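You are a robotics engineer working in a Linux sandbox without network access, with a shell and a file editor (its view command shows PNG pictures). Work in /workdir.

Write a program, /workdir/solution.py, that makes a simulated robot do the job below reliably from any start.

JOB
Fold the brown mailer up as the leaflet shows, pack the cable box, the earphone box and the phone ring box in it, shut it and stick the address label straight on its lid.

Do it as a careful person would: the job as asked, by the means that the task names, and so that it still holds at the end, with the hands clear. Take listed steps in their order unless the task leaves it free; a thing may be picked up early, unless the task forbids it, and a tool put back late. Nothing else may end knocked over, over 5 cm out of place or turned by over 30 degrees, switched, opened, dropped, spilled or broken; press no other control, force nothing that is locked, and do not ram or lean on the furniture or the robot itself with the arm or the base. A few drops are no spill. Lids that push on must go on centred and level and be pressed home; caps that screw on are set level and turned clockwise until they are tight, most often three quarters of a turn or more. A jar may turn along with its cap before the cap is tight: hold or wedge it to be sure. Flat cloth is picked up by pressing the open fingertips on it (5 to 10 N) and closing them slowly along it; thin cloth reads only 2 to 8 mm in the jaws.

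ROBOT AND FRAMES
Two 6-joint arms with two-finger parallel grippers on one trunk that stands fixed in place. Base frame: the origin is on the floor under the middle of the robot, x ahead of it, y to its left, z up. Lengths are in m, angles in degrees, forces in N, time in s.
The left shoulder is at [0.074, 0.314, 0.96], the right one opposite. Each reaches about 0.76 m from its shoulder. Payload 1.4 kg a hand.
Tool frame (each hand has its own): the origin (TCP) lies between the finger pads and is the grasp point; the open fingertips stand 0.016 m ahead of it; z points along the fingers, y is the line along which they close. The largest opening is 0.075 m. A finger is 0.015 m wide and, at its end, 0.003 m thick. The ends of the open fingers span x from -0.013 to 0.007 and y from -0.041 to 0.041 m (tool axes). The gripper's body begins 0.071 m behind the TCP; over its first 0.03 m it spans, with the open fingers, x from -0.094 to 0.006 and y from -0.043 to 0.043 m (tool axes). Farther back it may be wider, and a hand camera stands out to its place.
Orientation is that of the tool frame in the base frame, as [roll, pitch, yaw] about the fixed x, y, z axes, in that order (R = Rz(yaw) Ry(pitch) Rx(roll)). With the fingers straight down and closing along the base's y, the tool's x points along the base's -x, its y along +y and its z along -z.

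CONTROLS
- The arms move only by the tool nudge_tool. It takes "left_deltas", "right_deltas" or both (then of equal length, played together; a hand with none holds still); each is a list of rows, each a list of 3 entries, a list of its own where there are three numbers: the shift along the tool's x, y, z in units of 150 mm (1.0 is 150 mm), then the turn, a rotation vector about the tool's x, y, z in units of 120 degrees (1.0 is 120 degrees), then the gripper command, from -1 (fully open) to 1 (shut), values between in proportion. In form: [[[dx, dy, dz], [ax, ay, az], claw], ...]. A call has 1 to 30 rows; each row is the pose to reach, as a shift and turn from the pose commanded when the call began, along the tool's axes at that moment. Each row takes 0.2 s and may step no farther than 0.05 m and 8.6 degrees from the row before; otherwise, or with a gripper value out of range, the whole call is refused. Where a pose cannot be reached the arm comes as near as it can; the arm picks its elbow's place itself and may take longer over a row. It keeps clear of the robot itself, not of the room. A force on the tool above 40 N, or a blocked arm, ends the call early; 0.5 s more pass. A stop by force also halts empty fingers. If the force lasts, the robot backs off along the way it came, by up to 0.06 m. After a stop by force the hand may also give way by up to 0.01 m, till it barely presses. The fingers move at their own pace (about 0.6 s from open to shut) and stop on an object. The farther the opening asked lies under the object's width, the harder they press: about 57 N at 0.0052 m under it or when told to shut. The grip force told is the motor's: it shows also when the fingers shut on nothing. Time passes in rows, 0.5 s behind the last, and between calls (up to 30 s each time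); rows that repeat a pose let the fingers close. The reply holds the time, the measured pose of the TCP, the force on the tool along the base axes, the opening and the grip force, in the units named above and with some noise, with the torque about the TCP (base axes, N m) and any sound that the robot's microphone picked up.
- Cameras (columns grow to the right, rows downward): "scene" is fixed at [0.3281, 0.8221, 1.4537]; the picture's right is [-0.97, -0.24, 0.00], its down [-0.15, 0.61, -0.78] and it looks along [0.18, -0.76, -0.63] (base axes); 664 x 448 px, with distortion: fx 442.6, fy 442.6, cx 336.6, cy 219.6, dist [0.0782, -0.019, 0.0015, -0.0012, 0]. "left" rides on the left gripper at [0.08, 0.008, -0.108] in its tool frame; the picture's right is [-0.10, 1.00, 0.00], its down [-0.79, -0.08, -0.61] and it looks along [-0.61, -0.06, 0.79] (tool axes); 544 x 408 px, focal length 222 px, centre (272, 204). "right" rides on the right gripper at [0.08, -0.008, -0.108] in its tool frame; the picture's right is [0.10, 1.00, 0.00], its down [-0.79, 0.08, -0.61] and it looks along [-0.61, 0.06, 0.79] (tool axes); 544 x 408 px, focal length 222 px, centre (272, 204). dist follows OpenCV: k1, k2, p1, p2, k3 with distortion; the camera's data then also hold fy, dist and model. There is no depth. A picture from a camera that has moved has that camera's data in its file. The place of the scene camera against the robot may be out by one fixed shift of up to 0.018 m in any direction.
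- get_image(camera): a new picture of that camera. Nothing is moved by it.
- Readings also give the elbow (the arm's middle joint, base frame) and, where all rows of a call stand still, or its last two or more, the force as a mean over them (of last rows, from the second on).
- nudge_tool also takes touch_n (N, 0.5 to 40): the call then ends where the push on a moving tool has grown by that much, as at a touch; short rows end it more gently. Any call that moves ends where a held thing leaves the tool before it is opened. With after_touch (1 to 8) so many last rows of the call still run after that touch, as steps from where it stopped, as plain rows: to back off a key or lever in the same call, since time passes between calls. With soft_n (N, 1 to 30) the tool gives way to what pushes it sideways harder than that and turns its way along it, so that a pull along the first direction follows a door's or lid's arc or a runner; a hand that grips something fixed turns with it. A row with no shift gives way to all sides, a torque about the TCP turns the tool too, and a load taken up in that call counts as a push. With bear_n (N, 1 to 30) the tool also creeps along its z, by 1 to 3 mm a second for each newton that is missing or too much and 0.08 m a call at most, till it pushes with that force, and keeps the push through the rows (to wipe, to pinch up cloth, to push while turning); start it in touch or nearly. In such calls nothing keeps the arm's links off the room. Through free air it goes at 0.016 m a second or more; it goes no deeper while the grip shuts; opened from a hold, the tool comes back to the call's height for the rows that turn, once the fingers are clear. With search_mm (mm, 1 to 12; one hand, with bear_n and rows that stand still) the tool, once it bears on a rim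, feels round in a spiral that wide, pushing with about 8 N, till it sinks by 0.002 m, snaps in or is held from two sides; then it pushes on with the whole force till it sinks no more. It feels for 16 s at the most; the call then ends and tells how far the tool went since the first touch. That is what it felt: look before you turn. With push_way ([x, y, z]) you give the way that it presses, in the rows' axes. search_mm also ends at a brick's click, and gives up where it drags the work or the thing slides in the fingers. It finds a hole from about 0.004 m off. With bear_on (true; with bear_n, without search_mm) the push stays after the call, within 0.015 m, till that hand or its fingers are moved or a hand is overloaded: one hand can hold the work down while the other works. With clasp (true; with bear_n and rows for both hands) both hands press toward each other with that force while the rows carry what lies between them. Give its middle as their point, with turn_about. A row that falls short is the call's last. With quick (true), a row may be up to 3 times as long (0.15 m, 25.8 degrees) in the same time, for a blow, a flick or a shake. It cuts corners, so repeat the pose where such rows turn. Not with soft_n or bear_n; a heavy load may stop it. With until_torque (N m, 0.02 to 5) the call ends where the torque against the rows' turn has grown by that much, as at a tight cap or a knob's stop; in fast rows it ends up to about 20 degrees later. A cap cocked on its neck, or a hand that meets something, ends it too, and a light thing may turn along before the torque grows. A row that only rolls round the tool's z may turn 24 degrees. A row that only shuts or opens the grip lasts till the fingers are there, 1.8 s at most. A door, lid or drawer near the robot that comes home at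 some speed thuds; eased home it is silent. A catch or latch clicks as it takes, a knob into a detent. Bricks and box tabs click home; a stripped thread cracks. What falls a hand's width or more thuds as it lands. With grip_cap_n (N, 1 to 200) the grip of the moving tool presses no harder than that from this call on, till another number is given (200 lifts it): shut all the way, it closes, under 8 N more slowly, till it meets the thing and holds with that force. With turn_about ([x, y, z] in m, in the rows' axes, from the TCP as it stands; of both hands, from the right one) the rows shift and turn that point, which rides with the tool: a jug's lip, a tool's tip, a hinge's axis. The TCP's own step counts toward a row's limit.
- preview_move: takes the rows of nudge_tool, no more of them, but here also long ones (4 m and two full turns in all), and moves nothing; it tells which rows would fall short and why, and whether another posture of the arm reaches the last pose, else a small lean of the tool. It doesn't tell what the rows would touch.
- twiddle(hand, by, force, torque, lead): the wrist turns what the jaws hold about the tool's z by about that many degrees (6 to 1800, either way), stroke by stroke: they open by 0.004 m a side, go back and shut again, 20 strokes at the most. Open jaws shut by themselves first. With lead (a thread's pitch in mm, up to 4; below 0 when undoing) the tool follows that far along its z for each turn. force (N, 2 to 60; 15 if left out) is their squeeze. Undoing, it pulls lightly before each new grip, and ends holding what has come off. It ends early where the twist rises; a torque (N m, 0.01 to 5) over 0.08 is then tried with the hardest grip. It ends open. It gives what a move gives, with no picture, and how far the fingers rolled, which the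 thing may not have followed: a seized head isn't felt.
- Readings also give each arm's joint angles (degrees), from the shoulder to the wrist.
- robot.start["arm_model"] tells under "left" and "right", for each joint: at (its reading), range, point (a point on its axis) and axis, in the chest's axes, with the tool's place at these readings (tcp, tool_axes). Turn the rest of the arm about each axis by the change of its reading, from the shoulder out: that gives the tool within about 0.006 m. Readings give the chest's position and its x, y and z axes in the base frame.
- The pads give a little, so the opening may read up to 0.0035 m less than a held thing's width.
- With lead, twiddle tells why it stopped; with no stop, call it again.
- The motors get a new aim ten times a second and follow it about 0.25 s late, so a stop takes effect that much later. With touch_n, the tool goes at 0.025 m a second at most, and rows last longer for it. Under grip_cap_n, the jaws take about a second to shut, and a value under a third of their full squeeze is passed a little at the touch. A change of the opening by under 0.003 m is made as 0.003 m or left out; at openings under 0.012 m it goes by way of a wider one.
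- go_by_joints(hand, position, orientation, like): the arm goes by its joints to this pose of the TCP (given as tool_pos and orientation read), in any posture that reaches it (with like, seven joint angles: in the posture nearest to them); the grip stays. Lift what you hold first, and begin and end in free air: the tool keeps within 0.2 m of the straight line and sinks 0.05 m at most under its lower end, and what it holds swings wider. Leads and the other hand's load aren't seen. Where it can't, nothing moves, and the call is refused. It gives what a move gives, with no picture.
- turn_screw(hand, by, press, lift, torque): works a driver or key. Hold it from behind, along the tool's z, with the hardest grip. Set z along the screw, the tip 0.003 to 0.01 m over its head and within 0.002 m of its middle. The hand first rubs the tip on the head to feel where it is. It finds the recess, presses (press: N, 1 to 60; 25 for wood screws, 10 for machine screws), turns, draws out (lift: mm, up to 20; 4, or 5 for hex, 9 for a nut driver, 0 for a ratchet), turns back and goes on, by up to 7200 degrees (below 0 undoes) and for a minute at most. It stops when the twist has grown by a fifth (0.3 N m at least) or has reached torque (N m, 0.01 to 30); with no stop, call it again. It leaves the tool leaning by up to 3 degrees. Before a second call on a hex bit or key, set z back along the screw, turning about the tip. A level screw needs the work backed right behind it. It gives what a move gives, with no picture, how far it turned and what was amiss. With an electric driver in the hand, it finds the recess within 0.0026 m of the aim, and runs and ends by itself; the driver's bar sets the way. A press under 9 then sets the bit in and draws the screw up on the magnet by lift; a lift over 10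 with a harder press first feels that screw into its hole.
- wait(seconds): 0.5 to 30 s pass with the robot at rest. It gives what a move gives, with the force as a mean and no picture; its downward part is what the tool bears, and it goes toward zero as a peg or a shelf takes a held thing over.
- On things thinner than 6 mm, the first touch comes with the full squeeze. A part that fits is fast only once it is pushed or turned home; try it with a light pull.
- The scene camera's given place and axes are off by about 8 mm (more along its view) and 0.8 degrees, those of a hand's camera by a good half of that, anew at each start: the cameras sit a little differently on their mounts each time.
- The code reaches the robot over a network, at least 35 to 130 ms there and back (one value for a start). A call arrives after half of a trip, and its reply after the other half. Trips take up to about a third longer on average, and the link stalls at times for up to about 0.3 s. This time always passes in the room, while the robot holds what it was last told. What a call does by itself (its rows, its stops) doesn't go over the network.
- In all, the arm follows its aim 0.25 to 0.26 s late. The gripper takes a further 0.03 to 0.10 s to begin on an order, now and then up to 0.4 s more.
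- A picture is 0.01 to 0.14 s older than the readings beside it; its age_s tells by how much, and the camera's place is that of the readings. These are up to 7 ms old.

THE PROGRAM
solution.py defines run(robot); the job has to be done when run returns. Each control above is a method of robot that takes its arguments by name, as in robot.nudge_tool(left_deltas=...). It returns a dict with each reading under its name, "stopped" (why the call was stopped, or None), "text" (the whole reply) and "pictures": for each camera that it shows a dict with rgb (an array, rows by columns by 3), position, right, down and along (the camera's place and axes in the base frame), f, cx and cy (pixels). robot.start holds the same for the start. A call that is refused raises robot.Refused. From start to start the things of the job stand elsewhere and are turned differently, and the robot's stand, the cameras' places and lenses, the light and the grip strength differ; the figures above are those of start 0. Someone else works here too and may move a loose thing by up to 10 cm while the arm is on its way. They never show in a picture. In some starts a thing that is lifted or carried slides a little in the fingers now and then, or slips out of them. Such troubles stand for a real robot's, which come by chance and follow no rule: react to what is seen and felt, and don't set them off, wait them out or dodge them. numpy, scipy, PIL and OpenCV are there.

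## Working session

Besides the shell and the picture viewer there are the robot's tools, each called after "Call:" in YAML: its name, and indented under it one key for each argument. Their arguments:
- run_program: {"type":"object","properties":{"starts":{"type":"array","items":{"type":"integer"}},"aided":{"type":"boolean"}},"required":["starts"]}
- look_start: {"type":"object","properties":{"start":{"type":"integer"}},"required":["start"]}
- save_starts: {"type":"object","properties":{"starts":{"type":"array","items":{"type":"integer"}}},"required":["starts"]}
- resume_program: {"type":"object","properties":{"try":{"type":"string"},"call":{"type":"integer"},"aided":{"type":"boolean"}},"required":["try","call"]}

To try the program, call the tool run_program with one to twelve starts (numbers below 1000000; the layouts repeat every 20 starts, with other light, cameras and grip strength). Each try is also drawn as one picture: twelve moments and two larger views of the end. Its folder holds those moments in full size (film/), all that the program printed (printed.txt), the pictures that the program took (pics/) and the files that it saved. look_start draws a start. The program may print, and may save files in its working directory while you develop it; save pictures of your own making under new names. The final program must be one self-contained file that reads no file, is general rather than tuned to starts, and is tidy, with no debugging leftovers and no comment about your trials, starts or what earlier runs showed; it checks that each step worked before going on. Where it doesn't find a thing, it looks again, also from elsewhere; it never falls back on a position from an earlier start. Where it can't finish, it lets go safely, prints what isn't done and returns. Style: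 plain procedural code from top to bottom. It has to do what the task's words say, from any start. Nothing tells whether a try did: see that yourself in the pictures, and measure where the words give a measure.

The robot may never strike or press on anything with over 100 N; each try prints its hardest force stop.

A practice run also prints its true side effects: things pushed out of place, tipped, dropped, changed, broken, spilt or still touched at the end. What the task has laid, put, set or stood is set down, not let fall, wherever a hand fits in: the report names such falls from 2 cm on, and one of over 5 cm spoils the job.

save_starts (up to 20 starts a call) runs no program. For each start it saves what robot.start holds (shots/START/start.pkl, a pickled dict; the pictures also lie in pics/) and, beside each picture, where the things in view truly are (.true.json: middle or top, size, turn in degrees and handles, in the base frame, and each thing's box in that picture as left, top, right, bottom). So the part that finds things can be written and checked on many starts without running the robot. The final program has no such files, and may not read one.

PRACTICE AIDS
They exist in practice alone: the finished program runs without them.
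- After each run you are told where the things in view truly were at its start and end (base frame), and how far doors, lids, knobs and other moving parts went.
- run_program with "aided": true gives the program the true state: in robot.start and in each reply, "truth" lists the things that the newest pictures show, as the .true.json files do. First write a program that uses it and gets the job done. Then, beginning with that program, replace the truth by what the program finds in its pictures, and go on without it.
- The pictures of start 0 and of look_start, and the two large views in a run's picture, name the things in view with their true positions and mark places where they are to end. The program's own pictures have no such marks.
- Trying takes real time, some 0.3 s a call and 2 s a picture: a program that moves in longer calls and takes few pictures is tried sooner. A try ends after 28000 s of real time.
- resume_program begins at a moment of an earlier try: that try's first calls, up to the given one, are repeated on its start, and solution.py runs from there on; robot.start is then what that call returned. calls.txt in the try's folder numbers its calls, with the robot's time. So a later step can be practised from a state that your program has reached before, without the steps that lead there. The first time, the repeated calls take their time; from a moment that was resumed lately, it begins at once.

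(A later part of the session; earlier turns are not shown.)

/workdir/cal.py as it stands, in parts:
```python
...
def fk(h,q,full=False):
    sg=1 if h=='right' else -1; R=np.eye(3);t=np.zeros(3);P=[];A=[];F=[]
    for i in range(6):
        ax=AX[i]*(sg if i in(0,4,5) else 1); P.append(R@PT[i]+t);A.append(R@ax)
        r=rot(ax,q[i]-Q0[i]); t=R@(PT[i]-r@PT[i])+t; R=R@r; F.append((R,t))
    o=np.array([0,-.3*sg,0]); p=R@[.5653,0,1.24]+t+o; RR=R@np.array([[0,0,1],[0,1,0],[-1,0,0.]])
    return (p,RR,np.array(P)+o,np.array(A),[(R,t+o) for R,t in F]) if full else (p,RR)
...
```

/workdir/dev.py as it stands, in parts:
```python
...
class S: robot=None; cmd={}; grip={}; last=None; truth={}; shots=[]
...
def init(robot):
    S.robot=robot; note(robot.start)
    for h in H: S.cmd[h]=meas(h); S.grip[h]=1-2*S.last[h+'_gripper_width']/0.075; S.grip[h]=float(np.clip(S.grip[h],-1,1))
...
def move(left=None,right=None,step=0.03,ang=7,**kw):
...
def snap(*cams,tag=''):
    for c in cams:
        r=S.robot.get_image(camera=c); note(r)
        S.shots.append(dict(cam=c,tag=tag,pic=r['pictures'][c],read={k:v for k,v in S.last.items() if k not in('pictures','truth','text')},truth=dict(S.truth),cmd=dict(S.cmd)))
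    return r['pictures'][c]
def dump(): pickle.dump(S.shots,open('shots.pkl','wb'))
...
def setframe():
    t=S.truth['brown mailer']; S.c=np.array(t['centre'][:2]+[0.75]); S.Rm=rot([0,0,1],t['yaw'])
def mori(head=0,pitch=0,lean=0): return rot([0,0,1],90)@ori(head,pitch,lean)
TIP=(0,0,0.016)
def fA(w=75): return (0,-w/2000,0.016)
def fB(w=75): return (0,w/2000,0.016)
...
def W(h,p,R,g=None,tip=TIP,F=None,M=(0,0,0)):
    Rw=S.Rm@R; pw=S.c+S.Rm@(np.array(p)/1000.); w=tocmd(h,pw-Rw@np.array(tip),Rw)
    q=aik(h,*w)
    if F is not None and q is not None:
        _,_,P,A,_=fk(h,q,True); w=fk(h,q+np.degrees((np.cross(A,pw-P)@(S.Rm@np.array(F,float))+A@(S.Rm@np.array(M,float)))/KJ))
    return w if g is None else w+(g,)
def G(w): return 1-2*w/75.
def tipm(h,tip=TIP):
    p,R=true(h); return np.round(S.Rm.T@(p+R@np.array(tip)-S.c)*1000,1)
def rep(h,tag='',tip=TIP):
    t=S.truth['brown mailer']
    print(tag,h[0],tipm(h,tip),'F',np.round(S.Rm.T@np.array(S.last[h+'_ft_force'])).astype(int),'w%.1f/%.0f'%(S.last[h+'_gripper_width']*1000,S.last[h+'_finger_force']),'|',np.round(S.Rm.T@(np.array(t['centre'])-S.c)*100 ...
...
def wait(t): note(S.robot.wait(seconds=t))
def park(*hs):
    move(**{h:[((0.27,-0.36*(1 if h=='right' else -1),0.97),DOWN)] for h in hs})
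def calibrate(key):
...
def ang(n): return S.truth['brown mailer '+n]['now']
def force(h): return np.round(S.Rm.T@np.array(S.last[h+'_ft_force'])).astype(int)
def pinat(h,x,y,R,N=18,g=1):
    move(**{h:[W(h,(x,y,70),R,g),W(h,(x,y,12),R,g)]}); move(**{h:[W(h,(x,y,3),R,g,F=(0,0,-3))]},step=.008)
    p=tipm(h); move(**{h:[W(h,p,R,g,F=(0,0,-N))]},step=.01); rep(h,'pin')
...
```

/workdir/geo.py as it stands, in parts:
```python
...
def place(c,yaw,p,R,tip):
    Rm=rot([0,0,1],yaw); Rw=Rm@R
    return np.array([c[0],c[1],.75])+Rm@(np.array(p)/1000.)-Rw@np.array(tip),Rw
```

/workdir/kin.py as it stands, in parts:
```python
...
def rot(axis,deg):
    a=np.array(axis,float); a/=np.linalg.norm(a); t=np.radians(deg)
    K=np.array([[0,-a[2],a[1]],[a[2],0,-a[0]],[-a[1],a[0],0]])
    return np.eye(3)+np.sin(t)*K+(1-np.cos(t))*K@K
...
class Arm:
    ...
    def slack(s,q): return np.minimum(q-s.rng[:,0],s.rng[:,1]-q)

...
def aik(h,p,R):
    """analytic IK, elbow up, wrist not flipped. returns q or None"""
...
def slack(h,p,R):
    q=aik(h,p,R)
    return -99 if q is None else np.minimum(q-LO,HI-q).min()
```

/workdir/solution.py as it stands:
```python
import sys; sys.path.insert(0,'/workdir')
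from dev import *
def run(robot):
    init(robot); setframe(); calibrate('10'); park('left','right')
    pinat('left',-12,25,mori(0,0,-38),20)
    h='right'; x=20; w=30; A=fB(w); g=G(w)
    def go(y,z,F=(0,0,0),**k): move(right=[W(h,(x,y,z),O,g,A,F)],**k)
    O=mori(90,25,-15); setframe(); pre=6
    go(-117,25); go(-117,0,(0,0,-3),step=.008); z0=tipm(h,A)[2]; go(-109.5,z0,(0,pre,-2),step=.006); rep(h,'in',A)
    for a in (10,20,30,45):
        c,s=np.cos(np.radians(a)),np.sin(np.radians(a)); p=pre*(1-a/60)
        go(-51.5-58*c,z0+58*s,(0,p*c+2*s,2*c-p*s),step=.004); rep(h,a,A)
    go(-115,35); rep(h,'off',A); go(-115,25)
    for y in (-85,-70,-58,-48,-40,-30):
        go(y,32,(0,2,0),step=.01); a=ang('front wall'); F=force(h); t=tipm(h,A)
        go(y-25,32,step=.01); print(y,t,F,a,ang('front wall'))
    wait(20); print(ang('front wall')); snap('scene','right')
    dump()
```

```bash
cd /workdir; cat >> geo.py <<'E'
KJ=np.array([80,80,80,10,10,10.])
def compliance(h,p,R,tip):
    _,_,P,A,_=fk(h,aik(h,p,R),True); Jm=np.cross(A,p+R@np.array(tip)-P).T; return 1000*(Jm/KJ)@Jm.T
E
cat > d2.py <<'E'
from geo import *
from dev import mori,fA,fB,TIP
np.set_printoptions(precision=2,suppress=True)
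Rm=rot([0,0,1],-90)
for name,c,p,head,sg,f,ax in(('front',(.38,0),(20,-110,0),90,-1,fB,1),('side',(.38,0),(209,25,0),0,1,fA,0),('wing',(.3,0),(126,170,0),0,1,fA,0),('wing',(.44,0),(126,170,0),0,1,fA,0)):
  for w in(30,75):
    for pit in(0,10,20,30):
        s=''
        for lean in(5,10,15,20):
            P=place(c,-90,p,mori(head,pit,sg*lean),f(w))
            if slack('right',*P)<2: s+='   --------------';continue
            C=Rm.T@compliance('right',*P,f(w))@Rm; s+='  %5.2f(%.1f,%.1f)'%(-sg*C[2,ax]/C[2,2],C[2,2],C[ax,ax])
        print(name,c[0],w,pit,s)
E
python3 d2.py
```

```text
front 0.38 30 0    0.46(1.9,6.2)   0.63(1.9,5.9)   0.75(2.0,5.6)   0.81(2.1,5.2)
front 0.38 30 10    0.72(1.8,6.6)   0.86(1.9,6.3)   0.94(2.0,5.9)   0.97(2.2,5.5)
front 0.38 30 20    0.84(2.1,7.1)   0.94(2.3,6.7)   0.97(2.5,6.3)   0.96(2.7,5.8)
front 0.38 30 30    0.84(2.6,7.4)   0.89(2.8,7.1)   0.91(3.1,6.7)   0.88(3.3,6.2)
front 0.38 75 0    0.23(1.9,6.5)   0.44(1.8,6.3)   0.62(1.9,6.0)   0.75(2.0,5.7)
front 0.38 75 10    0.48(1.8,7.0)   0.70(1.8,6.8)   0.85(1.9,6.4)   0.94(2.0,6.0)
front 0.38 75 20    0.65(2.0,7.5)   0.82(2.1,7.2)   0.92(2.3,6.9)   0.96(2.5,6.5)
front 0.38 75 30    0.69(2.4,7.8)   0.81(2.6,7.6)   0.88(2.8,7.3)   0.90(3.1,6.9)
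side 0.38 30 0    0.18(1.9,5.3)   0.31(2.0,5.1)   0.42(2.0,5.0)   0.50(2.1,4.8)
side 0.38 30 10    0.30(1.9,5.4)   0.41(1.9,5.2)   0.49(2.0,5.0)   0.55(2.1,4.8)
side 0.38 30 20    0.36(2.2,5.5)   0.42(2.3,5.3)   0.47(2.4,5.0)   0.49(2.5,4.8)
side 0.38 30 30    0.36(2.9,5.6)   0.39(3.0,5.3)   0.40(3.1,5.1)   0.40(3.2,4.9)
side 0.38 75 0    0.00(2.0,5.5)   0.15(1.9,5.4)   0.29(1.9,5.3)   0.40(2.0,5.1)
side 0.38 75 10    0.13(1.9,5.6)   0.27(1.9,5.5)   0.38(1.9,5.3)   0.48(2.0,5.1)
side 0.38 75 20    0.24(2.2,5.8)   0.33(2.2,5.6)   0.40(2.3,5.4)   0.45(2.4,5.2)
side 0.38 75 30    0.29(2.8,5.9)   0.34(2.9,5.7)   0.37(3.0,5.5)   0.39(3.1,5.3)
wing 0.3 30 0    0.22(2.9,6.3)   0.32(3.0,6.1)   0.39(3.0,5.9)   0.45(3.2,5.6)
wing 0.3 30 10    0.33(2.9,6.4)   0.42(3.0,6.2)   0.48(3.1,6.0)   0.52(3.2,5.7)
wing 0.3 30 20    0.41(3.2,6.6)   0.46(3.4,6.4)   0.50(3.5,6.1)   0.52(3.7,5.8)
wing 0.3 30 30    0.43(3.9,6.8)   0.46(4.1,6.5)   0.47(4.2,6.3)   0.48(4.4,5.9)
wing 0.3 75 0    0.09(2.9,6.5)   0.20(2.9,6.4)   0.30(2.9,6.2)   0.38(3.0,6.0)
wing 0.3 75 10    0.21(2.9,6.7)   0.32(2.9,6.5)   0.40(3.0,6.3)   0.47(3.1,6.1)
wing 0.3 75 20    0.30(3.2,6.9)   0.39(3.3,6.7)   0.45(3.4,6.5)   0.49(3.5,6.2)
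wing 0.3 75 30    0.35(3.8,7.1)   0.41(3.9,6.9)   0.44(4.1,6.7)   0.47(4.2,6.4)
wing 0.44 30 0    --------------   --------------   --------------   --------------
wing 0.44 30 10    --------------   --------------   --------------   --------------
wing 0.44 30 20    0.20(5.2,7.8)   0.24(5.3,7.6)   0.27(5.4,7.4)   0.30(5.6,7.2)
wing 0.44 30 30    0.23(6.0,7.9)   0.25(6.1,7.7)   0.27(6.3,7.5)   0.28(6.4,7.3)
wing 0.44 75 0    --------------   --------------   --------------   --------------
wing 0.44 75 10    --------------   --------------   --------------   --------------
wing 0.44 75 20    --------------   0.18(5.2,7.9)   0.23(5.3,7.7)   0.27(5.4,7.6)
wing 0.44 75 30    0.18(5.9,8.1)   0.21(6.0,8.0)   0.24(6.1,7.9)   0.26(6.3,7.7)
```

```bash
cd /workdir; cat >> dev.py <<'E'
from geo import compliance
def comp(h,p,R,tip): return S.Rm.T@compliance(h,*W(h,p,R,None,tip),tip)@S.Rm
def catch(h,edge,inw,O,g,A,pre=6,gap=7):
    """plant the tip outside an edge and load it against the edge; returns table level"""
    edge=np.array([edge[0],edge[1],0.]); inw=np.array([inw[0],inw[1],0.]); p=edge-gap*inw
    move(**{h:[W(h,p+[0,0,30],O,g,A),W(h,p+[0,0,8],O,g,A)]}); move(**{h:[W(h,p+[0,0,-4],O,g,A)]},step=.006); t=tipm(h,A); edge[2]=t[2]
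    C=comp(h,edge,O,A); fz=-(C[2]@inw*pre+3)/C[2,2]
    move(**{h:[W(h,edge,O,g,A,inw*pre+[0,0,fz])]},step=.008); print('plant',t,'load',tipm(h,A),force(h),round(fz,1))
    return t[2]
E
python3 - <<'E'
s=open('/workdir/solution.py').read()
a=s.index("    go(-117,25)"); b=s.index("    for a in (10,20")
s=s[:a]+"    z0=catch(h,(x,-109.5),(0,1),O,g,A,pre)\n"+s[b:]
s=s.replace("for a in (10,20,30,45)","for a in (0,10,20,30,45)")
open('/workdir/solution.py','w').write(s)
E
```

```text
(no output)
```

Call:
run_program:
  starts: [10]
  aided: true

```text
start 10: the program ran to its end; ended at 65 s after 29 calls; force stops 0; side effects: ob box is still touched; picture: runs/019_start10/film.png
truly, at the start (base frame, m): brown mailer middle [0.42, -0.037, 0.751], turned -96.0 degrees; cable box middle [0.519, 0.364, 0.762], turned 41.0 degrees; brown mailer inside top [0.424, -0.037, 0.753], turned -96.0 degrees; earphone box middle [0.568, 0.303, 0.762], turned 33.0 degrees; phone ring box middle [0.616, 0.242, 0.762], turned 44.0 degrees; address label middle [0.511, -0.415, 0.825], turned -90.0 degrees; brown mailer right front ear middle [0.33, -0.135, 0.751], turned to -0.0 degrees (shut 90.0, open 0.0); brown mailer front wall middle [0.34, -0.028, 0.751], turned to 0.0 degrees (shut 90.0, open 0.0); brown mailer right outer wall middle [0.407, -0.153, 0.751], turned to -0.0 degrees (shut 90.0, open 0.0); brown mailer right wall top middle [0.404, -0.185, 0.751], turned to -0.0 degrees (shut 90.0, open 0.0); brown mailer right inner wall middle [0.4, -0.217, 0.751], turned to -0.0 degrees (shut 90.0, open 0.0); brown mailer left front ear middle [0.353, 0.079, 0.751], turned to -0.0 degrees (shut 90.0, open 0.0); brown mailer right back ear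 middle [0.487, -0.152, 0.751], turned to 0.0 degrees (shut 90.0, open 0.0); brown mailer back wall middle [0.5, -0.045, 0.751], turned to -0.0 degrees (shut 90.0, open 0.0); brown mailer left outer wall middle [0.433, 0.08, 0.751], turned to -0.0 degrees (shut 90.0, open 0.0); brown mailer left wall top middle [0.436, 0.112, 0.751], turned to -0.0 degrees (shut 90.0, open 0.0)
truly, at the end (base frame, m): brown mailer middle [0.42, -0.037, 0.751], turned -96.0 degrees; cable box middle [0.519, 0.364, 0.762], turned 41.0 degrees; brown mailer inside top [0.424, -0.037, 0.753], turned -96.0 degrees; earphone box middle [0.568, 0.303, 0.762], turned 33.0 degrees; phone ring box middle [0.616, 0.242, 0.762], turned 44.0 degrees; address label middle [0.511, -0.415, 0.825], turned -90.0 degrees; brown mailer back wall middle [0.5, -0.045, 0.751], turned to 0.0 degrees (shut 90.0, open 0.0); brown mailer front wall middle [0.34, -0.028, 0.752], turned to 0.5 degrees (shut 90.0, open 0.0); brown mailer left outer wall middle [0.433, 0.08, 0.751], turned to 0.0 degrees (shut 90.0, open 0.0); brown mailer left back ear middle [0.51, 0.062, 0.751], turned to 0.0 degrees (shut 90.0, open 0.0); brown mailer right front ear middle [0.33, -0.135, 0.752], turned to -0.0 degrees (shut 90.0, open 0.0); brown mailer right outer wall middle [0.407, -0.153, 0.751], turned to 0.0 degrees (shut 90.0, open 0.0); brown mailer left wall top middle [0.436, 0.112, 0.752], turned to -0.0 degrees (shut 90.0, open 0.0); brown mailer left front ear middle [0.353, 0.079, 0.752], turned to -0.0 degrees (shut 90.0, open 0.0); brown mailer right wall top middle [0.404, -0.186, 0.752], turned to -0.0 degrees (shut 90.0, open 0.0); brown mailer lid middle [0.579, -0.054, 0.751], turned to -0.0 degrees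 (shut 90.0, open 0.0)
truly, parts that move: brown mailer right front ear turns from 90 (shut) to 0 (open) degrees: -0 at the start, -0 to -0 on the way, -0 at the end; brown mailer front wall turns from 90 (shut) to 0 (open) degrees: 0 at the start, 0 to 5.6 on the way, 0.5 at the end; brown mailer right outer wall turns from 90 (shut) to 0 (open) degrees: -0 at the start, -0 to -0 on the way, 0 at the end; brown mailer right wall top turns from 90 (shut) to 0 (open) degrees: -0 at the start, -0 to -0 on the way, -0 at the end; brown mailer right inner wall turns from 90 (shut) to 0 (open) degrees: -0 at the start, -0 to -0 on the way, -0 at the end; brown mailer left front ear turns from 90 (shut) to 0 (open) degrees: -0 at the start, -0 to -0 on the way, -0 at the end; brown mailer right back ear turns from 90 (shut) to 0 (open) degrees: 0 at the start, 0 to 0 on the way, 0 at the end; brown mailer back wall turns from 90 (shut) to 0 (open) degrees: -0 at the start, -0 to -0 on the way, 0 at the end
pin l [-18.7  23.3  -1.6] F [ 1 -2 19] w0.0/46 | [0 0 1] -96.0 0 | 
plant [  20.6 -114.8    2.9] load [  23.3 -109.5    3.1] [ 0 -7  5] -6.7
0 r [  22.1 -108.2    4.4] F [ 2 -8 -1] w30.2/4 | [0 0 1] -96.0 0 | 
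10 r [  22.5 -108.4    9.7] F [ 0 -4 -2] w30.0/2 | [0 0 1] -96.0 0 | fw=6
20 r [ 13.4 -83.5  32.7] F [ 1 -1 -1] w29.7/0 | [0 0 1] -96.0 0 | 
30 r [ 12.7 -79.9  40.6] F [ 0 -1  0] w29.7/0 | [0 0 1] -96.0 0 | 
45 r [ 16.5 -76.9  48.9] F [ 1 -2  0] w29.7/0 | [0 0 1] -96.0 0 | 
off r [  22.3 -114.    33.1] F [-1  1 -1] w29.7/0 | [0 0 1] -96.0 0 | 
-85 [ 16.  -70.2  39.5] [0 0 0] 0.5 0.5
-70 [ 16.8 -56.7  40.3] [ 1 -1  0] 0.5 0.5
-58 [ 17.5 -44.2  40.1] [ 2 -1  1] 0.5 0.5
-48 [ 17.2 -33.8  39.7] [ 0 -1  0] 0.5 0.5
-40 [ 18.8 -26.1  37.8] [ 1 -1  2] 0.5 0.5
-30 [ 17.3 -16.1  40.6] [0 0 0] 0.5 0.5
0.5
```

```bash
cd /workdir; cat > solution.py <<'E'
import sys; sys.path.insert(0,'/workdir')
from dev import *
def run(robot):
    init(robot); setframe(); calibrate('10'); park('left','right')
    pinat('left',-12,25,mori(0,0,-38),26)
    h='right'; x=20; w=30; A=fB(w); g=G(w)
    def go(y,z,F=(0,0,0),**k): move(right=[W(h,(x,y,z),O,g,A,F)],**k)
    O=mori(90,25,-12); setframe(); pre=11
    z0=catch(h,(x,-109.5),(0,1),O,g,A,pre)
    def arc(a,p,t=3):
        c,s=np.cos(np.radians(a)),np.sin(np.radians(a))
        return W(h,(x,-51.5-58*c,z0+58*s),O,g,A,(0,p*c+t*s,t*c-p*s))
    for seg in ([(0,11,0),(10,11)],[(20,11)],[(30,10)],[(40,8)],[(40,0,0)]):
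        move(right=[arc(*a) for a in seg],step=.006); rep(h,seg[-1],A)
    go(-115,35); rep(h,'off',A); go(-115,25)
    for y in (-85,-70,-58,-48,-40,-30):
        go(y,32,(0,2,0),step=.01); a=ang('front wall'); F=force(h); t=tipm(h,A)
        go(y-25,32,step=.01); print(y,t,F,a,ang('front wall'))
    wait(20); print(ang('front wall')); snap('scene','right')
    dump()
E
```

```text
(no output)
```

Call:
run_program:
  starts: [10]
  aided: true

```text
start 10: the program ran to its end; ended at 68 s after 29 calls; force stops 0; side effects: ob box is still touched; picture: runs/020_start10/film.png
truly, at the start (base frame, m): brown mailer middle [0.42, -0.037, 0.751], turned -96.0 degrees; cable box middle [0.519, 0.364, 0.762], turned 41.0 degrees; brown mailer inside top [0.424, -0.037, 0.753], turned -96.0 degrees; earphone box middle [0.568, 0.303, 0.762], turned 33.0 degrees; phone ring box middle [0.616, 0.242, 0.762], turned 44.0 degrees; address label middle [0.511, -0.415, 0.825], turned -90.0 degrees; brown mailer right front ear middle [0.33, -0.135, 0.751], turned to -0.0 degrees (shut 90.0, open 0.0); brown mailer front wall middle [0.34, -0.028, 0.751], turned to 0.0 degrees (shut 90.0, open 0.0); brown mailer right outer wall middle [0.407, -0.153, 0.751], turned to -0.0 degrees (shut 90.0, open 0.0); brown mailer right wall top middle [0.404, -0.185, 0.751], turned to -0.0 degrees (shut 90.0, open 0.0); brown mailer right inner wall middle [0.4, -0.217, 0.751], turned to -0.0 degrees (shut 90.0, open 0.0); brown mailer left front ear middle [0.353, 0.079, 0.751], turned to -0.0 degrees (shut 90.0, open 0.0); brown mailer right back ear middle [0.487, -0.152, 0.751], turned to 0.0 degrees (shut 90.0, open 0.0); brown mailer back wall middle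 [0.5, -0.045, 0.751], turned to -0.0 degrees (shut 90.0, open 0.0); brown mailer left outer wall middle [0.433, 0.08, 0.751], turned to -0.0 degrees (shut 90.0, open 0.0); brown mailer left wall top middle [0.436, 0.112, 0.751], turned to -0.0 degrees (shut 90.0, open 0.0)
truly, at the end (base frame, m): brown mailer middle [0.43, -0.034, 0.751], turned -93.0 degrees; cable box middle [0.519, 0.364, 0.762], turned 41.0 degrees; brown mailer inside top [0.434, -0.034, 0.753], turned -93.0 degrees; earphone box middle [0.568, 0.303, 0.762], turned 33.0 degrees; phone ring box middle [0.616, 0.242, 0.762], turned 44.0 degrees; address label middle [0.511, -0.415, 0.825], turned -90.0 degrees; brown mailer front wall middle [0.35, -0.03, 0.751], turned to 0.0 degrees (shut 90.0, open 0.0); brown mailer back wall middle [0.511, -0.038, 0.752], turned to 0.0 degrees (shut 90.0, open 0.0); brown mailer left outer wall middle [0.436, 0.084, 0.752], turned to 0.1 degrees (shut 90.0, open 0.0); brown mailer right front ear middle [0.346, -0.137, 0.752], turned to 0.0 degrees (shut 90.0, open 0.0); brown mailer left back ear middle [0.514, 0.07, 0.752], turned to 0.1 degrees (shut 90.0, open 0.0); brown mailer right outer wall middle [0.424, -0.151, 0.752], turned to 0.3 degrees (shut 90.0, open 0.0); brown mailer left wall top middle [0.438, 0.116, 0.752], turned to -0.0 degrees (shut 90.0, open 0.0); brown mailer left front ear middle [0.356, 0.078, 0.752], turned to 0.0 degrees (shut 90.0, open 0.0); brown mailer right wall top middle [0.422, -0.183, 0.752], turned to 0.0 degrees (shut 90.0, open 0.0); brown mailer lid middle [0.589, -0.042, 0.752], turned to -0.0 degrees (shut 90.0, open 0.0)
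truly, parts that move: brown mailer right front ear turns from 90 (shut) to 0 (open) degrees: -0 at the start, -0 to -0 on the way, 0 at the end; brown mailer front wall turns from 90 (shut) to 0 (open) degrees: 0 at the start, 0 to 0 on the way, 0 at the end; brown mailer right outer wall turns from 90 (shut) to 0 (open) degrees: -0 at the start, -0 to 0.3 on the way, 0.3 at the end; brown mailer right wall top turns from 90 (shut) to 0 (open) degrees: -0 at the start, -0 to -0 on the way, 0 at the end; brown mailer right inner wall turns from 90 (shut) to 0 (open) degrees: -0 at the start, -0 to -0 on the way, -0 at the end; brown mailer left front ear turns from 90 (shut) to 0 (open) degrees: -0 at the start, -0 to -0 on the way, 0 at the end; brown mailer right back ear turns from 90 (shut) to 0 (open) degrees: 0 at the start, 0 to 0.1 on the way, 0.1 at the end; brown mailer back wall turns from 90 (shut) to 0 (open) degrees: -0 at the start, -0 to -0 on the way, 0 at the end
pin l [-19.5  21.4  -3.5] F [ 1 -1 23] w0.0/46 | [0 0 1] -96.0 0 | 
plant [  21.2 -115.3    2.3] load [  24.4 -107.6    2.5] [  0 -10  10] -11.4
(10, 11) r [  0.9 -34.2  50.8] F [ 0  1 -1] w29.7/0 | [-5 10  1] -93.0 0 | 
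(20, 11) r [  5.2 -34.7  54.3] F [-1 -1  0] w29.7/0 | [-5 10  1] -93.0 0 | 
(30, 10) r [ 12.  -40.5  54. ] F [ 0 -1  1] w29.7/0 | [-5 10  1] -93.0 0 | 
(40, 8) r [ 16.7 -48.9  52. ] F [ 0  0 -1] w29.7/0 | [-5 10  1] -93.0 0 | 
(40, 0, 0) r [ 20.4 -93.4  40.6] F [0 1 0] w29.7/0 | [-5 10  1] -93.0 0 | 
off r [  21.5 -114.9   33.2] F [ 0  0 -1] w29.7/0 | [-5 10  1] -93.0 0 | 
-85 [ 16.3 -70.5  39.2] [ 1 -1  0] 0.0 0.0
-70 [ 16.7 -57.4  39.1] [-1  0  0] 0.0 0.0
-58 [ 16.7 -43.7  38.9] [ 1 -1  0] 0.0 0.0
-48 [ 16.8 -33.4  39.3] [ 1 -1  0] 0.0 0.0
-40 [ 18.3 -26.1  38.8] [ 1 -2  0] 0.0 0.0
-30 [ 17.5 -16.1  40.7] [ 1 -2  0] 0.0 0.0
0.0
```

```bash
cd /workdir; cat > solution.py <<'E'
import sys; sys.path.insert(0,'/workdir')
from dev import *
def run(robot):
    init(robot); setframe(); calibrate('10'); park('left','right'); P=mori(0,0,-42)
    pinat('left',-10,35,P,22); move(left=[W('left',tipm('left'),P,1,F=(1,-4,-22))]); rep('left')
    h='right'; x=35; w=30; A=fB(w); g=G(w)
    def go(y,z,F=(0,0,0),**k): move(right=[W(h,(x,y,z),O,g,A,F)],**k)
    for pit,lean,pre in((25,12,8),(25,4,8),(25,22,8),(12,12,8),(12,22,8),(12,32,8),(35,12,8),(18,15,11)):
        O=mori(90,pit,-lean); setframe(); print(pit,lean,pre,end=' ')
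        z0=catch(h,(x,-109.5),(0,1),O,g,A,pre); s=''
        for dz,fz in((0,-3),(0,0),(2,1),(4,1.5),(6,2),(8,2.5),(10,3)):
            go(-109.5,z0+dz,(0,pre,fz),step=.004); t=tipm(h,A)
            s+=' %.1f/%.1f(%d,%d)'%(t[2]-z0,ang('front wall'),*force(h)[1:])
            if t[1]>-98: s+=' slip'; break
        print('   ',s); go(-120,z0+14,step=.01)
    rep(h); dump()
E
```

```text
(no output)
```

Call:
run_program:
  starts: [10]
  aided: true

```text
start 10: the program ran to its end; ended at 126 s after 90 calls; force stops 0; side effects: ob box is still touched; picture: runs/021_start10/film.png
truly, at the start (base frame, m): brown mailer middle [0.42, -0.037, 0.751], turned -96.0 degrees; cable box middle [0.519, 0.364, 0.762], turned 41.0 degrees; brown mailer inside top [0.424, -0.037, 0.753], turned -96.0 degrees; earphone box middle [0.568, 0.303, 0.762], turned 33.0 degrees; phone ring box middle [0.616, 0.242, 0.762], turned 44.0 degrees; address label middle [0.511, -0.415, 0.825], turned -90.0 degrees; brown mailer right front ear middle [0.33, -0.135, 0.751], turned to -0.0 degrees (shut 90.0, open 0.0); brown mailer front wall middle [0.34, -0.028, 0.751], turned to 0.0 degrees (shut 90.0, open 0.0); brown mailer right outer wall middle [0.407, -0.153, 0.751], turned to -0.0 degrees (shut 90.0, open 0.0); brown mailer right wall top middle [0.404, -0.185, 0.751], turned to -0.0 degrees (shut 90.0, open 0.0); brown mailer right inner wall middle [0.4, -0.217, 0.751], turned to -0.0 degrees (shut 90.0, open 0.0); brown mailer left front ear middle [0.353, 0.079, 0.751], turned to -0.0 degrees (shut 90.0, open 0.0); brown mailer right back ear middle [0.487, -0.152, 0.751], turned to 0.0 degrees (shut 90.0, open 0.0); brown mailer back wall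 middle [0.5, -0.045, 0.751], turned to -0.0 degrees (shut 90.0, open 0.0); brown mailer left outer wall middle [0.433, 0.08, 0.751], turned to -0.0 degrees (shut 90.0, open 0.0); brown mailer left wall top middle [0.436, 0.112, 0.751], turned to -0.0 degrees (shut 90.0, open 0.0)
truly, at the end (base frame, m): brown mailer middle [0.428, -0.037, 0.751], turned -91.0 degrees; cable box middle [0.519, 0.364, 0.762], turned 41.0 degrees; brown mailer inside top [0.432, -0.037, 0.753], turned -91.0 degrees; earphone box middle [0.568, 0.303, 0.762], turned 33.0 degrees; phone ring box middle [0.616, 0.242, 0.762], turned 44.0 degrees; address label middle [0.511, -0.415, 0.825], turned -90.0 degrees; brown mailer back wall middle [0.508, -0.039, 0.752], turned to 0.0 degrees (shut 90.0, open 0.0); brown mailer front wall middle [0.347, -0.035, 0.752], turned to 0.0 degrees (shut 90.0, open 0.0); brown mailer right front ear middle [0.346, -0.143, 0.752], turned to 0.0 degrees (shut 90.0, open 0.0); brown mailer left back ear middle [0.509, 0.069, 0.752], turned to 0.1 degrees (shut 90.0, open 0.0); brown mailer left outer wall middle [0.43, 0.08, 0.752], turned to 0.1 degrees (shut 90.0, open 0.0); brown mailer left wall top middle [0.431, 0.113, 0.752], turned to 0.0 degrees (shut 90.0, open 0.0); brown mailer lid middle [0.587, -0.041, 0.752], turned to -0.0 degrees (shut 90.0, open 0.0); brown mailer left front ear middle [0.351, 0.072, 0.752], turned to 0.0 degrees (shut 90.0, open 0.0); brown mailer right back ear middle [0.504, -0.146, 0.752], turned to 0.0 degrees (shut 90.0, open 0.0); brown mailer left lid wing middle [0.589, 0.058, 0.752], turned to 0.0 degrees (shut 90.0, open 0.0)
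truly, parts that move: brown mailer right front ear turns from 90 (shut) to 0 (open) degrees: -0 at the start, -0 to -0 on the way, 0 at the end; brown mailer front wall turns from 90 (shut) to 0 (open) degrees: 0 at the start, 0 to 10.5 on the way, 0 at the end; brown mailer right outer wall turns from 90 (shut) to 0 (open) degrees: -0 at the start, -0 to 0.1 on the way, 0.1 at the end; brown mailer right wall top turns from 90 (shut) to 0 (open) degrees: -0 at the start, -0 to -0 on the way, -0 at the end; brown mailer right inner wall turns from 90 (shut) to 0 (open) degrees: -0 at the start, -0 to -0 on the way, -0 at the end; brown mailer left front ear turns from 90 (shut) to 0 (open) degrees: -0 at the start, -0 to -0 on the way, 0 at the end; brown mailer right back ear turns from 90 (shut) to 0 (open) degrees: 0 at the start, 0 to 0 on the way, 0 at the end; brown mailer back wall turns from 90 (shut) to 0 (open) degrees: -0 at the start, -0 to -0 on the way, 0 at the end
pin l [-16.6  33.7  -2.1] F [ 0 -2 21] w0.0/46 | [0 0 1] -96.0 0 | 
 l [-16.   28.6  -3.5] F [ 1  5 20] w0.0/46 | [0 0 1] -96.0 0 | 
25 12 8 plant [  34.4 -115.6    2.9] load [  36.8 -109.1    2.5] [-1 -7  7] -9.1
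     0.3/-0.0(-8,0) 1.0/0.0(-7,0) 1.4/0.5(-6,-1) 2.8/1.8(-7,-2) 5.2/4.3(-7,-2) 7.5/6.6(-8,-2) 9.3/8.5(-8,-3)
25 4 8 plant [  33.7 -115.8    2.2] load [  35.6 -108.     2. ] [ 0 -8  6] -8.3
     0.5/0.1(-8,3) 0.8/0.2(-9,2) 1.7/0.9(-9,0) 3.4/2.3(-8,-1) 5.6/4.7(-7,-2) 8.2/7.1(-8,-2) 10.0/9.1(-8,-1)
25 22 8 plant [  34.4 -116.4    3.2] load [  38.3 -109.2    3.6] [ 0 -7  8] -8.8
     1.0/0.0(-7,2) 1.5/0.1(-7,0) 1.9/0.4(-7,-2) 2.6/1.3(-7,-1) 4.7/3.1(-8,-1) 7.0/5.5(-8,-1) 9.6/8.0(-7,-2)
12 12 8 plant [  33.8 -117.3    1.6] load [  34.9 -107.7    1.6] [ 1 -8  6] -9.3
     0.6/-0.0(-8,3) 0.9/0.0(-7,1) 1.1/0.2(-8,-2) 3.0/1.9(-8,-1) 5.8/4.4(-7,-2) 7.9/6.8(-6,-2) 17.1/-0.0(0,-1) slip
12 22 8 plant [  33.9 -116.5    2.3] load [  37.1 -108.3    2.3] [ 0 -8  8] -9.5
     0.8/0.1(-7,1) 1.0/0.1(-7,0) 2.0/0.4(-7,-2) 4.2/2.9(-7,-1) 5.4/4.1(-7,-2) 18.2/0.4(0,-1) slip
12 32 8 plant [  34.3 -116.6    3. ] load [  37.5 -108.8    3.1] [ 0 -8  7] -8.6
     0.9/0.2(-9,2) 1.2/0.2(-7,1) 1.7/0.4(-7,0) 2.7/1.5(-8,-2) 16.0/0.5(0,-1) slip
35 12 8 plant [  35.7 -116.7    3.4] load [  39.6 -108.2    3.3] [-2 -7  4] -8.4
     0.5/0.1(-6,1) 0.8/0.1(-8,5) 1.5/0.5(-7,1) 2.7/1.5(-7,-2) 5.2/4.2(-7,-2) 7.5/6.6(-6,0) 9.6/8.5(-7,-2)
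18 15 11 plant [  33.6 -116.     2. ] load [  36.6 -107.9    1.9] [  0 -11  12] -13.0
     1.4/0.5(-7,-1) 1.8/0.5(-8,-1) 2.3/0.9(-8,-1) 4.3/2.5(-9,-2) 7.1/5.6(-10,-1) 9.3/7.5(-8,-2) 12.1/10.5(-8,-2) slip
 r [  36.4 -104.1   21.6] F [0 0 0] w29.7/0 | [-1  6  1] -91.0 0 |
```

```bash
cd /workdir; cat > solution.py <<'E'
import sys; sys.path.insert(0,'/workdir')
from dev import *
def run(robot):
    init(robot); setframe(); calibrate('10'); park('left','right'); P=mori(0,0,-45)
    pinat('left',-15,35,P,22); move(left=[W('left',tipm('left'),P,1,F=(1,-4,-22))]); rep('left')
    h='right'; x=35; w=36; A=fB(w); g=G(w); pre=8
    def go(y,z,F=(0,0,0),**k): move(right=[W(h,(x,y,z),O,g,A,F)],**k)
    O=mori(90,28,-6); setframe()
    z0=catch(h,(x,-109.5),(0,1),O,g,A,pre)
    def arc(a,p,t=3):
        c,s=np.cos(np.radians(a)),np.sin(np.radians(a))
        return W(h,(x,-51.5-58*c,z0+58*s),mori(90,28,-6+.7*a),g,A,(0,p*c+t*s,t*c-p*s))
    for seg in ([(0,8,0),(10,8)],[(15,8)],[(20,8)],[(25,8)],[(30,8)],[(30,0,0)]):
        move(right=[arc(*a) for a in seg],step=.006); rep(h,seg[-1],A)
    O=mori(90,28,-25)
    go(-120,25); rep(h,'off',A); go(-120,8); go(-100,8); rep(h,'under',A)
    for y,z in ((-92,25),(-80,32),(-65,35),(-52,35),(-43,35),(-35,35)):
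        go(y,z,(0,2,0),step=.01); a=ang('front wall'); F=force(h); t=tipm(h,A)
        go(y-25,z-10,step=.01); print(y,t,F,a,ang('front wall'))
    wait(20); print(ang('front wall')); snap('scene','right')
    dump()
E
```

```text
(no output)
```

Call:
run_program:
  starts: [10]
  aided: true

```text
start 10: the program ran to its end; ended at 71 s after 32 calls; force stops 0; side effects: ob box is still touched; picture: runs/022_start10/film.png
truly, at the start (base frame, m): brown mailer middle [0.42, -0.037, 0.751], turned -96.0 degrees; cable box middle [0.519, 0.364, 0.762], turned 41.0 degrees; brown mailer inside top [0.424, -0.037, 0.753], turned -96.0 degrees; earphone box middle [0.568, 0.303, 0.762], turned 33.0 degrees; phone ring box middle [0.616, 0.242, 0.762], turned 44.0 degrees; address label middle [0.511, -0.415, 0.825], turned -90.0 degrees; brown mailer right front ear middle [0.33, -0.135, 0.751], turned to -0.0 degrees (shut 90.0, open 0.0); brown mailer front wall middle [0.34, -0.028, 0.751], turned to 0.0 degrees (shut 90.0, open 0.0); brown mailer right outer wall middle [0.407, -0.153, 0.751], turned to -0.0 degrees (shut 90.0, open 0.0); brown mailer right wall top middle [0.404, -0.185, 0.751], turned to -0.0 degrees (shut 90.0, open 0.0); brown mailer right inner wall middle [0.4, -0.217, 0.751], turned to -0.0 degrees (shut 90.0, open 0.0); brown mailer left front ear middle [0.353, 0.079, 0.751], turned to -0.0 degrees (shut 90.0, open 0.0); brown mailer right back ear middle [0.487, -0.152, 0.751], turned to 0.0 degrees (shut 90.0, open 0.0); brown mailer back wall middle [0.5, -0.045, 0.751], turned to -0.0 degrees (shut 90.0, open 0.0); brown mailer left outer wall middle [0.433, 0.08, 0.751], turned to -0.0 degrees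 (shut 90.0, open 0.0); brown mailer left wall top middle [0.436, 0.112, 0.751], turned to -0.0 degrees (shut 90.0, open 0.0)
truly, at the end (base frame, m): brown mailer middle [0.422, -0.037, 0.751], turned -95.0 degrees; cable box middle [0.519, 0.364, 0.762], turned 41.0 degrees; brown mailer inside top [0.426, -0.037, 0.753], turned -95.0 degrees; earphone box middle [0.568, 0.303, 0.762], turned 33.0 degrees; phone ring box middle [0.616, 0.242, 0.762], turned 44.0 degrees; address label middle [0.511, -0.415, 0.825], turned -90.0 degrees; brown mailer back wall middle [0.502, -0.044, 0.752], turned to 0.0 degrees (shut 90.0, open 0.0); brown mailer front wall middle [0.342, -0.03, 0.752], turned to 0.4 degrees (shut 90.0, open 0.0); brown mailer right front ear middle [0.334, -0.138, 0.752], turned to 0.0 degrees (shut 90.0, open 0.0); brown mailer left back ear middle [0.51, 0.063, 0.752], turned to 0.0 degrees (shut 90.0, open 0.0); brown mailer left outer wall middle [0.432, 0.08, 0.752], turned to 0.1 degrees (shut 90.0, open 0.0); brown mailer right outer wall middle [0.412, -0.154, 0.752], turned to 0.1 degrees (shut 90.0, open 0.0); brown mailer left wall top middle [0.435, 0.112, 0.752], turned to 0.0 degrees (shut 90.0, open 0.0); brown mailer right wall top middle [0.41, -0.186, 0.752], turned to -0.0 degrees (shut 90.0, open 0.0); brown mailer lid middle [0.581, -0.05, 0.752], turned to -0.0 degrees (shut 90.0, open 0.0); brown mailer left front ear middle [0.352, 0.077, 0.752], turned to 0.0 degrees (shut 90.0, open 0.0)
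truly, parts that move: brown mailer right front ear turns from 90 (shut) to 0 (open) degrees: -0 at the start, -0 to -0 on the way, 0 at the end; brown mailer front wall turns from 90 (shut) to 0 (open) degrees: 0 at the start, 0 to 0.4 on the way, 0.4 at the end; brown mailer right outer wall turns from 90 (shut) to 0 (open) degrees: -0 at the start, -0 to 0.1 on the way, 0.1 at the end; brown mailer right wall top turns from 90 (shut) to 0 (open) degrees: -0 at the start, -0 to -0 on the way, -0 at the end; brown mailer right inner wall turns from 90 (shut) to 0 (open) degrees: -0 at the start, -0 to -0 on the way, -0 at the end; brown mailer left front ear turns from 90 (shut) to 0 (open) degrees: -0 at the start, -0 to -0 on the way, 0 at the end; brown mailer right back ear turns from 90 (shut) to 0 (open) degrees: 0 at the start, 0 to 0 on the way, 0 at the end; brown mailer back wall turns from 90 (shut) to 0 (open) degrees: -0 at the start, -0 to -0 on the way, 0 at the end
pin l [-22.5  34.6  -2.4] F [ 1 -2 20] w0.0/46 | [0 0 1] -96.0 0 | 
 l [-20.5  28.7  -3.8] F [-1  4 22] w0.0/46 | [0 0 1] -96.0 0 | 
plant [  34.2 -115.7    2.5] load [  37.6 -108.3    2.3] [ 0 -9  8] -8.3
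(10, 8) r [ 17.2 -53.4  32.1] F [ 0  0 -1] w36.1/0 | [0 3 1] -95.0 0 | 
(15, 8) r [ 16.6 -38.8  39.4] F [ 1 -2  0] w36.1/0 | [0 3 1] -95.0 0 | 
(20, 8) r [ 19.3 -37.8  38.5] F [ 1 -1  0] w36.1/0 | [0 3 1] -95.0 0 | 
(25, 8) r [ 20.5 -37.   38.6] F [-1  0  0] w36.1/0 | [0 3 1] -95.0 0 | 
(30, 8) r [ 23.6 -36.1  37.3] F [ 1 -1  0] w36.1/0 | [0 3 1] -95.0 0 | 
(30, 0, 0) r [ 35.7 -99.8  33.4] F [1 0 0] w36.1/0 | [0 2 1] -95.0 0 | 
off r [  37.1 -120.2   23.5] F [0 1 0] w36.1/0 | [0 2 1] -95.0 0 | 
under r [  33.7 -100.3    9.7] F [ 1 -2  0] w36.1/0 | [0 2 1] -95.0 0 | 
-92 [ 33.2 -80.1  29.9] [ 0 -1  0] 0.4 0.4
-80 [ 34.6 -68.2  36.5] [ 0 -1  1] 0.4 0.4
-65 [ 32.8 -51.6  44.8] [1 0 0] 0.4 0.4
-52 [ 33.1 -38.7  44.5] [0 0 0] 0.4 0.4
-43 [ 34.  -30.   44.2] [ 1 -1  0] 0.4 0.4
-35 [ 33.5 -22.3  44.5] [ 0 -1 -1] 0.4 0.4
0.4
```

```bash
cd /workdir; sed -i "s/; print('plant',t,'load',tipm(h,A),force(h),round(fz,1))//" dev.py; cat > solution.py <<'E'
import sys,itertools; sys.path.insert(0,'/workdir')
from dev import *
def run(robot):
    init(robot); setframe(); calibrate('10'); park('left','right'); P=mori(0,0,-45)
    pinat('left',-15,35,P,22); move(left=[W('left',tipm('left'),P,1,F=(1,-3,-22))]); rep('left')
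    h='right'; x=25; w=36; A=fB(w); g=G(w)
    def go(y,z,F=(0,0,0),**k): move(right=[W(h,(x,y,z),O,g,A,F)],**k)
    for lean,ro,step in itertools.product((7,13),(0,.7),(.0015,.006)):
        s=''
        for pre in (3,4.5,6,8):
            O=mori(90,28,-lean); setframe(); z0=catch(h,(x,-109.5),(0,1),O,g,A,pre)
            def arc(a,p,t):
                c,s=np.cos(np.radians(a)),np.sin(np.radians(a))
                return W(h,(x,-51.5-58*c,z0+58*s),mori(90,28,-lean+ro*a),g,A,(0,p*c+t*s,t*c-p*s))
            move(right=[arc(0,pre,0),arc(10,pre,2)],step=step); s+='  %4.1f(%d,%d)'%(ang('front wall'),*force(h)[1:])
            go(-120,z0+14,step=.01)
        print(lean,ro,step,s)
    rep(h); dump()
E
```

```text
(no output)
```

Call:
run_program:
  starts: [10]
  aided: true

```text
start 10: the program ran to its end; ended at 343 s after 172 calls; force stops 0; side effects: ob box is still touched; picture: runs/023_start10/film.png
truly, at the start (base frame, m): brown mailer middle [0.42, -0.037, 0.751], turned -96.0 degrees; cable box middle [0.519, 0.364, 0.762], turned 41.0 degrees; brown mailer inside top [0.424, -0.037, 0.753], turned -96.0 degrees; earphone box middle [0.568, 0.303, 0.762], turned 33.0 degrees; phone ring box middle [0.616, 0.242, 0.762], turned 44.0 degrees; address label middle [0.511, -0.415, 0.825], turned -90.0 degrees; brown mailer right front ear middle [0.33, -0.135, 0.751], turned to -0.0 degrees (shut 90.0, open 0.0); brown mailer front wall middle [0.34, -0.028, 0.751], turned to 0.0 degrees (shut 90.0, open 0.0); brown mailer right outer wall middle [0.407, -0.153, 0.751], turned to -0.0 degrees (shut 90.0, open 0.0); brown mailer right wall top middle [0.404, -0.185, 0.751], turned to -0.0 degrees (shut 90.0, open 0.0); brown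 mailer right inner wall middle [0.4, -0.217, 0.751], turned to -0.0 degrees (shut 90.0, open 0.0); brown mailer left front ear middle [0.353, 0.079, 0.751], turned to -0.0 degrees (shut 90.0, open 0.0); brown mailer right back ear middle [0.487, -0.152, 0.751], turned to 0.0 degrees (shut 90.0, open 0.0); brown mailer back wall middle [0.5, -0.045, 0.751], turned to -0.0 degrees (shut 90.0, open 0.0); brown mailer left outer wall middle [0.433, 0.08, 0.751], turned to -0.0 degrees (shut 90.0, open 0.0); brown mailer left wall top middle [0.436, 0.112, 0.751], turned to -0.0 degrees (shut 90.0, open 0.0)
truly, at the end (base frame, m): brown mailer middle [0.429, -0.04, 0.751], turned -90.0 degrees; cable box middle [0.519, 0.364, 0.762], turned 41.0 degrees; brown mailer inside top [0.433, -0.04, 0.753], turned -90.0 degrees; earphone box middle [0.568, 0.303, 0.762], turned 33.0 degrees; phone ring box middle [0.616, 0.242, 0.762], turned 44.0 degrees; address label middle [0.511, -0.415, 0.825], turned -90.0 degrees; brown mailer front wall middle [0.349, -0.04, 0.751], turned to -0.0 degrees (shut 90.0, open 0.0); brown mailer back wall middle [0.509, -0.04, 0.752], turned to 0.0 degrees (shut 90.0, open 0.0); brown mailer right front ear middle [0.349, -0.147, 0.752], turned to 0.0 degrees (shut 90.0, open 0.0); brown mailer left back ear middle [0.508, 0.067, 0.752], turned to 0.1 degrees (shut 90.0, open 0.0); brown mailer left outer wall middle [0.429, 0.078, 0.752], turned to 0.1 degrees (shut 90.0, open 0.0); brown mailer left wall top middle [0.429, 0.11, 0.752], turned to 0.0 degrees (shut 90.0, open 0.0); brown mailer lid middle [0.588, -0.041, 0.752], turned to -0.0 degrees (shut 90.0, open 0.0); brown mailer left front ear middle [0.35, 0.068, 0.752], turned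 to 0.0 degrees (shut 90.0, open 0.0); brown mailer right outer wall middle [0.428, -0.157, 0.752], turned to 0.1 degrees (shut 90.0, open 0.0); brown mailer left lid wing middle [0.589, 0.057, 0.752], turned to 0.0 degrees (shut 90.0, open 0.0)
truly, parts that move: brown mailer right front ear turns from 90 (shut) to 0 (open) degrees: -0 at the start, -0 to -0 on the way, 0 at the end; brown mailer front wall turns from 90 (shut) to 0 (open) degrees: 0 at the start, 0 to 9.2 on the way, -0 at the end; brown mailer right outer wall turns from 90 (shut) to 0 (open) degrees: -0 at the start, -0 to 0.1 on the way, 0.1 at the end; brown mailer right wall top turns from 90 (shut) to 0 (open) degrees: -0 at the start, -0 to -0 on the way, -0 at the end; brown mailer right inner wall turns from 90 (shut) to 0 (open) degrees: -0 at the start, -0 to -0 on the way, -0 at the end; brown mailer left front ear turns from 90 (shut) to 0 (open) degrees: -0 at the start, -0 to -0 on the way, 0 at the end; brown mailer right back ear turns from 90 (shut) to 0 (open) degrees: 0 at the start, 0 to 0 on the way, 0 at the end; brown mailer back wall turns from 90 (shut) to 0 (open) degrees: -0 at the start, -0 to -0 on the way, 0 at the end
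pin l [-21.3  33.3  -2.1] F [ 1 -1 19] w0.0/46 | [0 0 1] -96.0 0 | 
 l [-20.8  29.4  -3.5] F [ 0  4 21] w0.0/46 | [0 0 1] -96.0 0 | 
7 0 0.0015    0.8(0,0)   6.7(-3,-2)   6.6(-5,-3)   6.1(-7,-3)
7 0 0.006    0.7(0,-1)   6.2(-6,-1)   5.3(-5,-3)   6.5(-7,-2)
7 0.7 0.0015    0.7(0,0)   0.2(-1,0)   9.1(-7,-2)   8.3(-8,-1)
7 0.7 0.006    0.8(-2,0)   0.5(0,0)   8.7(-6,-1)   8.9(-7,-2)
13 0 0.0015    0.8(-1,-1)   6.3(-4,-2)   5.9(-5,-2)   6.5(-7,-1)
13 0 0.006    0.8(1,-1)   6.0(-4,-2)   7.1(-5,-2)   5.0(-9,-2)
13 0.7 0.0015    0.8(-1,1)   9.0(-5,-2)   0.2(1,0)   9.2(-9,-2)
13 0.7 0.006    0.8(1,0)   0.5(0,1)   0.1(0,0)  -0.0(1,1)
 r [  24.6 -101.    21.4] F [-1  0  0] w36.1/0 | [0 1 1] -90.0 0 |
```

```bash
cd /workdir; cat >> dev.py <<'E'
def liftx(h,sg,xh,L,y,pit,lean,ro,pre,ft,angs,w=60,step=.004):
    """friction lift of a flap whose hinge runs along Y at sg*xh"""
    A=fA(w) if sg>0 else fB(w); g=G(w)
    z0=catch(h,(sg*(xh+L),y),(-sg,0),mori(0,pit,sg*lean),g,A,pre)
    def arc(a,p,t):
        c,s=np.cos(np.radians(a)),np.sin(np.radians(a))
        return W(h,(sg*(xh+L*c),y,z0+L*s),mori(0,pit,sg*(lean-ro*a)),g,A,(-sg*(p*c+t*s),0,t*c-p*s))
    move(**{h:[arc(0,pre,0)]},step=step)
    for a in angs: move(**{h:[arc(a,pre,ft)]},step=step); rep(h,a,A)
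    move(**{h:[arc(a,0,0)]}); 
    move(**{h:[W(h,(sg*(xh+L+15),y,z0+L*np.sin(np.radians(a))),mori(0,pit,sg*lean),g,A)]}); rep(h,'off',A)
E
cat > solution.py <<'E'
import sys,itertools; sys.path.insert(0,'/workdir')
from dev import *
def run(robot):
    init(robot); setframe(); calibrate('10'); park('left','right'); P=mori(0,10,-35); h='right'
    def pin(x,y,P):
        pinat('left',x,y,P,20); move(left=[W('left',tipm('left'),P,1,F=(3,0,-20))])
    def unpin(): move(left=[W('left',tipm('left')+[0,0,40],P,1)])
    pin(-20,75,P); liftx(h,1,85,47,76,20,9,.5,7,1.3,(10,20,30,40)); move(right=[W(h,(170,60,80),mori(0,20,10),-1)]); unpin()
    P=mori(0,25,-30); pin(-20,168,P); liftx(h,1,76.8,49.5,170,30,9,.5,8,2,(10,20,30,40)); move(right=[W(h,(170,120,100),mori(0,20,10),-1)]); unpin()
    setframe();P=mori(0,5,-40); pin(-40,-10,P); liftx(h,1,88.3,120,-25,15,9,.5,6,1,(10,20,30))
    w=40;A=fA(w);O=mori(0,10,35)
    def go(x,z,F=(0,0,0),**k): move(right=[W(h,(x,0,z),O,G(w),A,F)],**k)
    go(230,20);go(200,15)
    for x,z in((180,50),(150,70),(115,45),(100,45),(88,45),(78,45),(70,45)):
        go(x,z,(-1,0,0),step=.015); rep(h,'',A); go(x+30,z-10); print('     ',ang('right outer wall'))
    wait(20); rep(h); snap('scene','right'); dump()
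E
```

```text
(no output)
```

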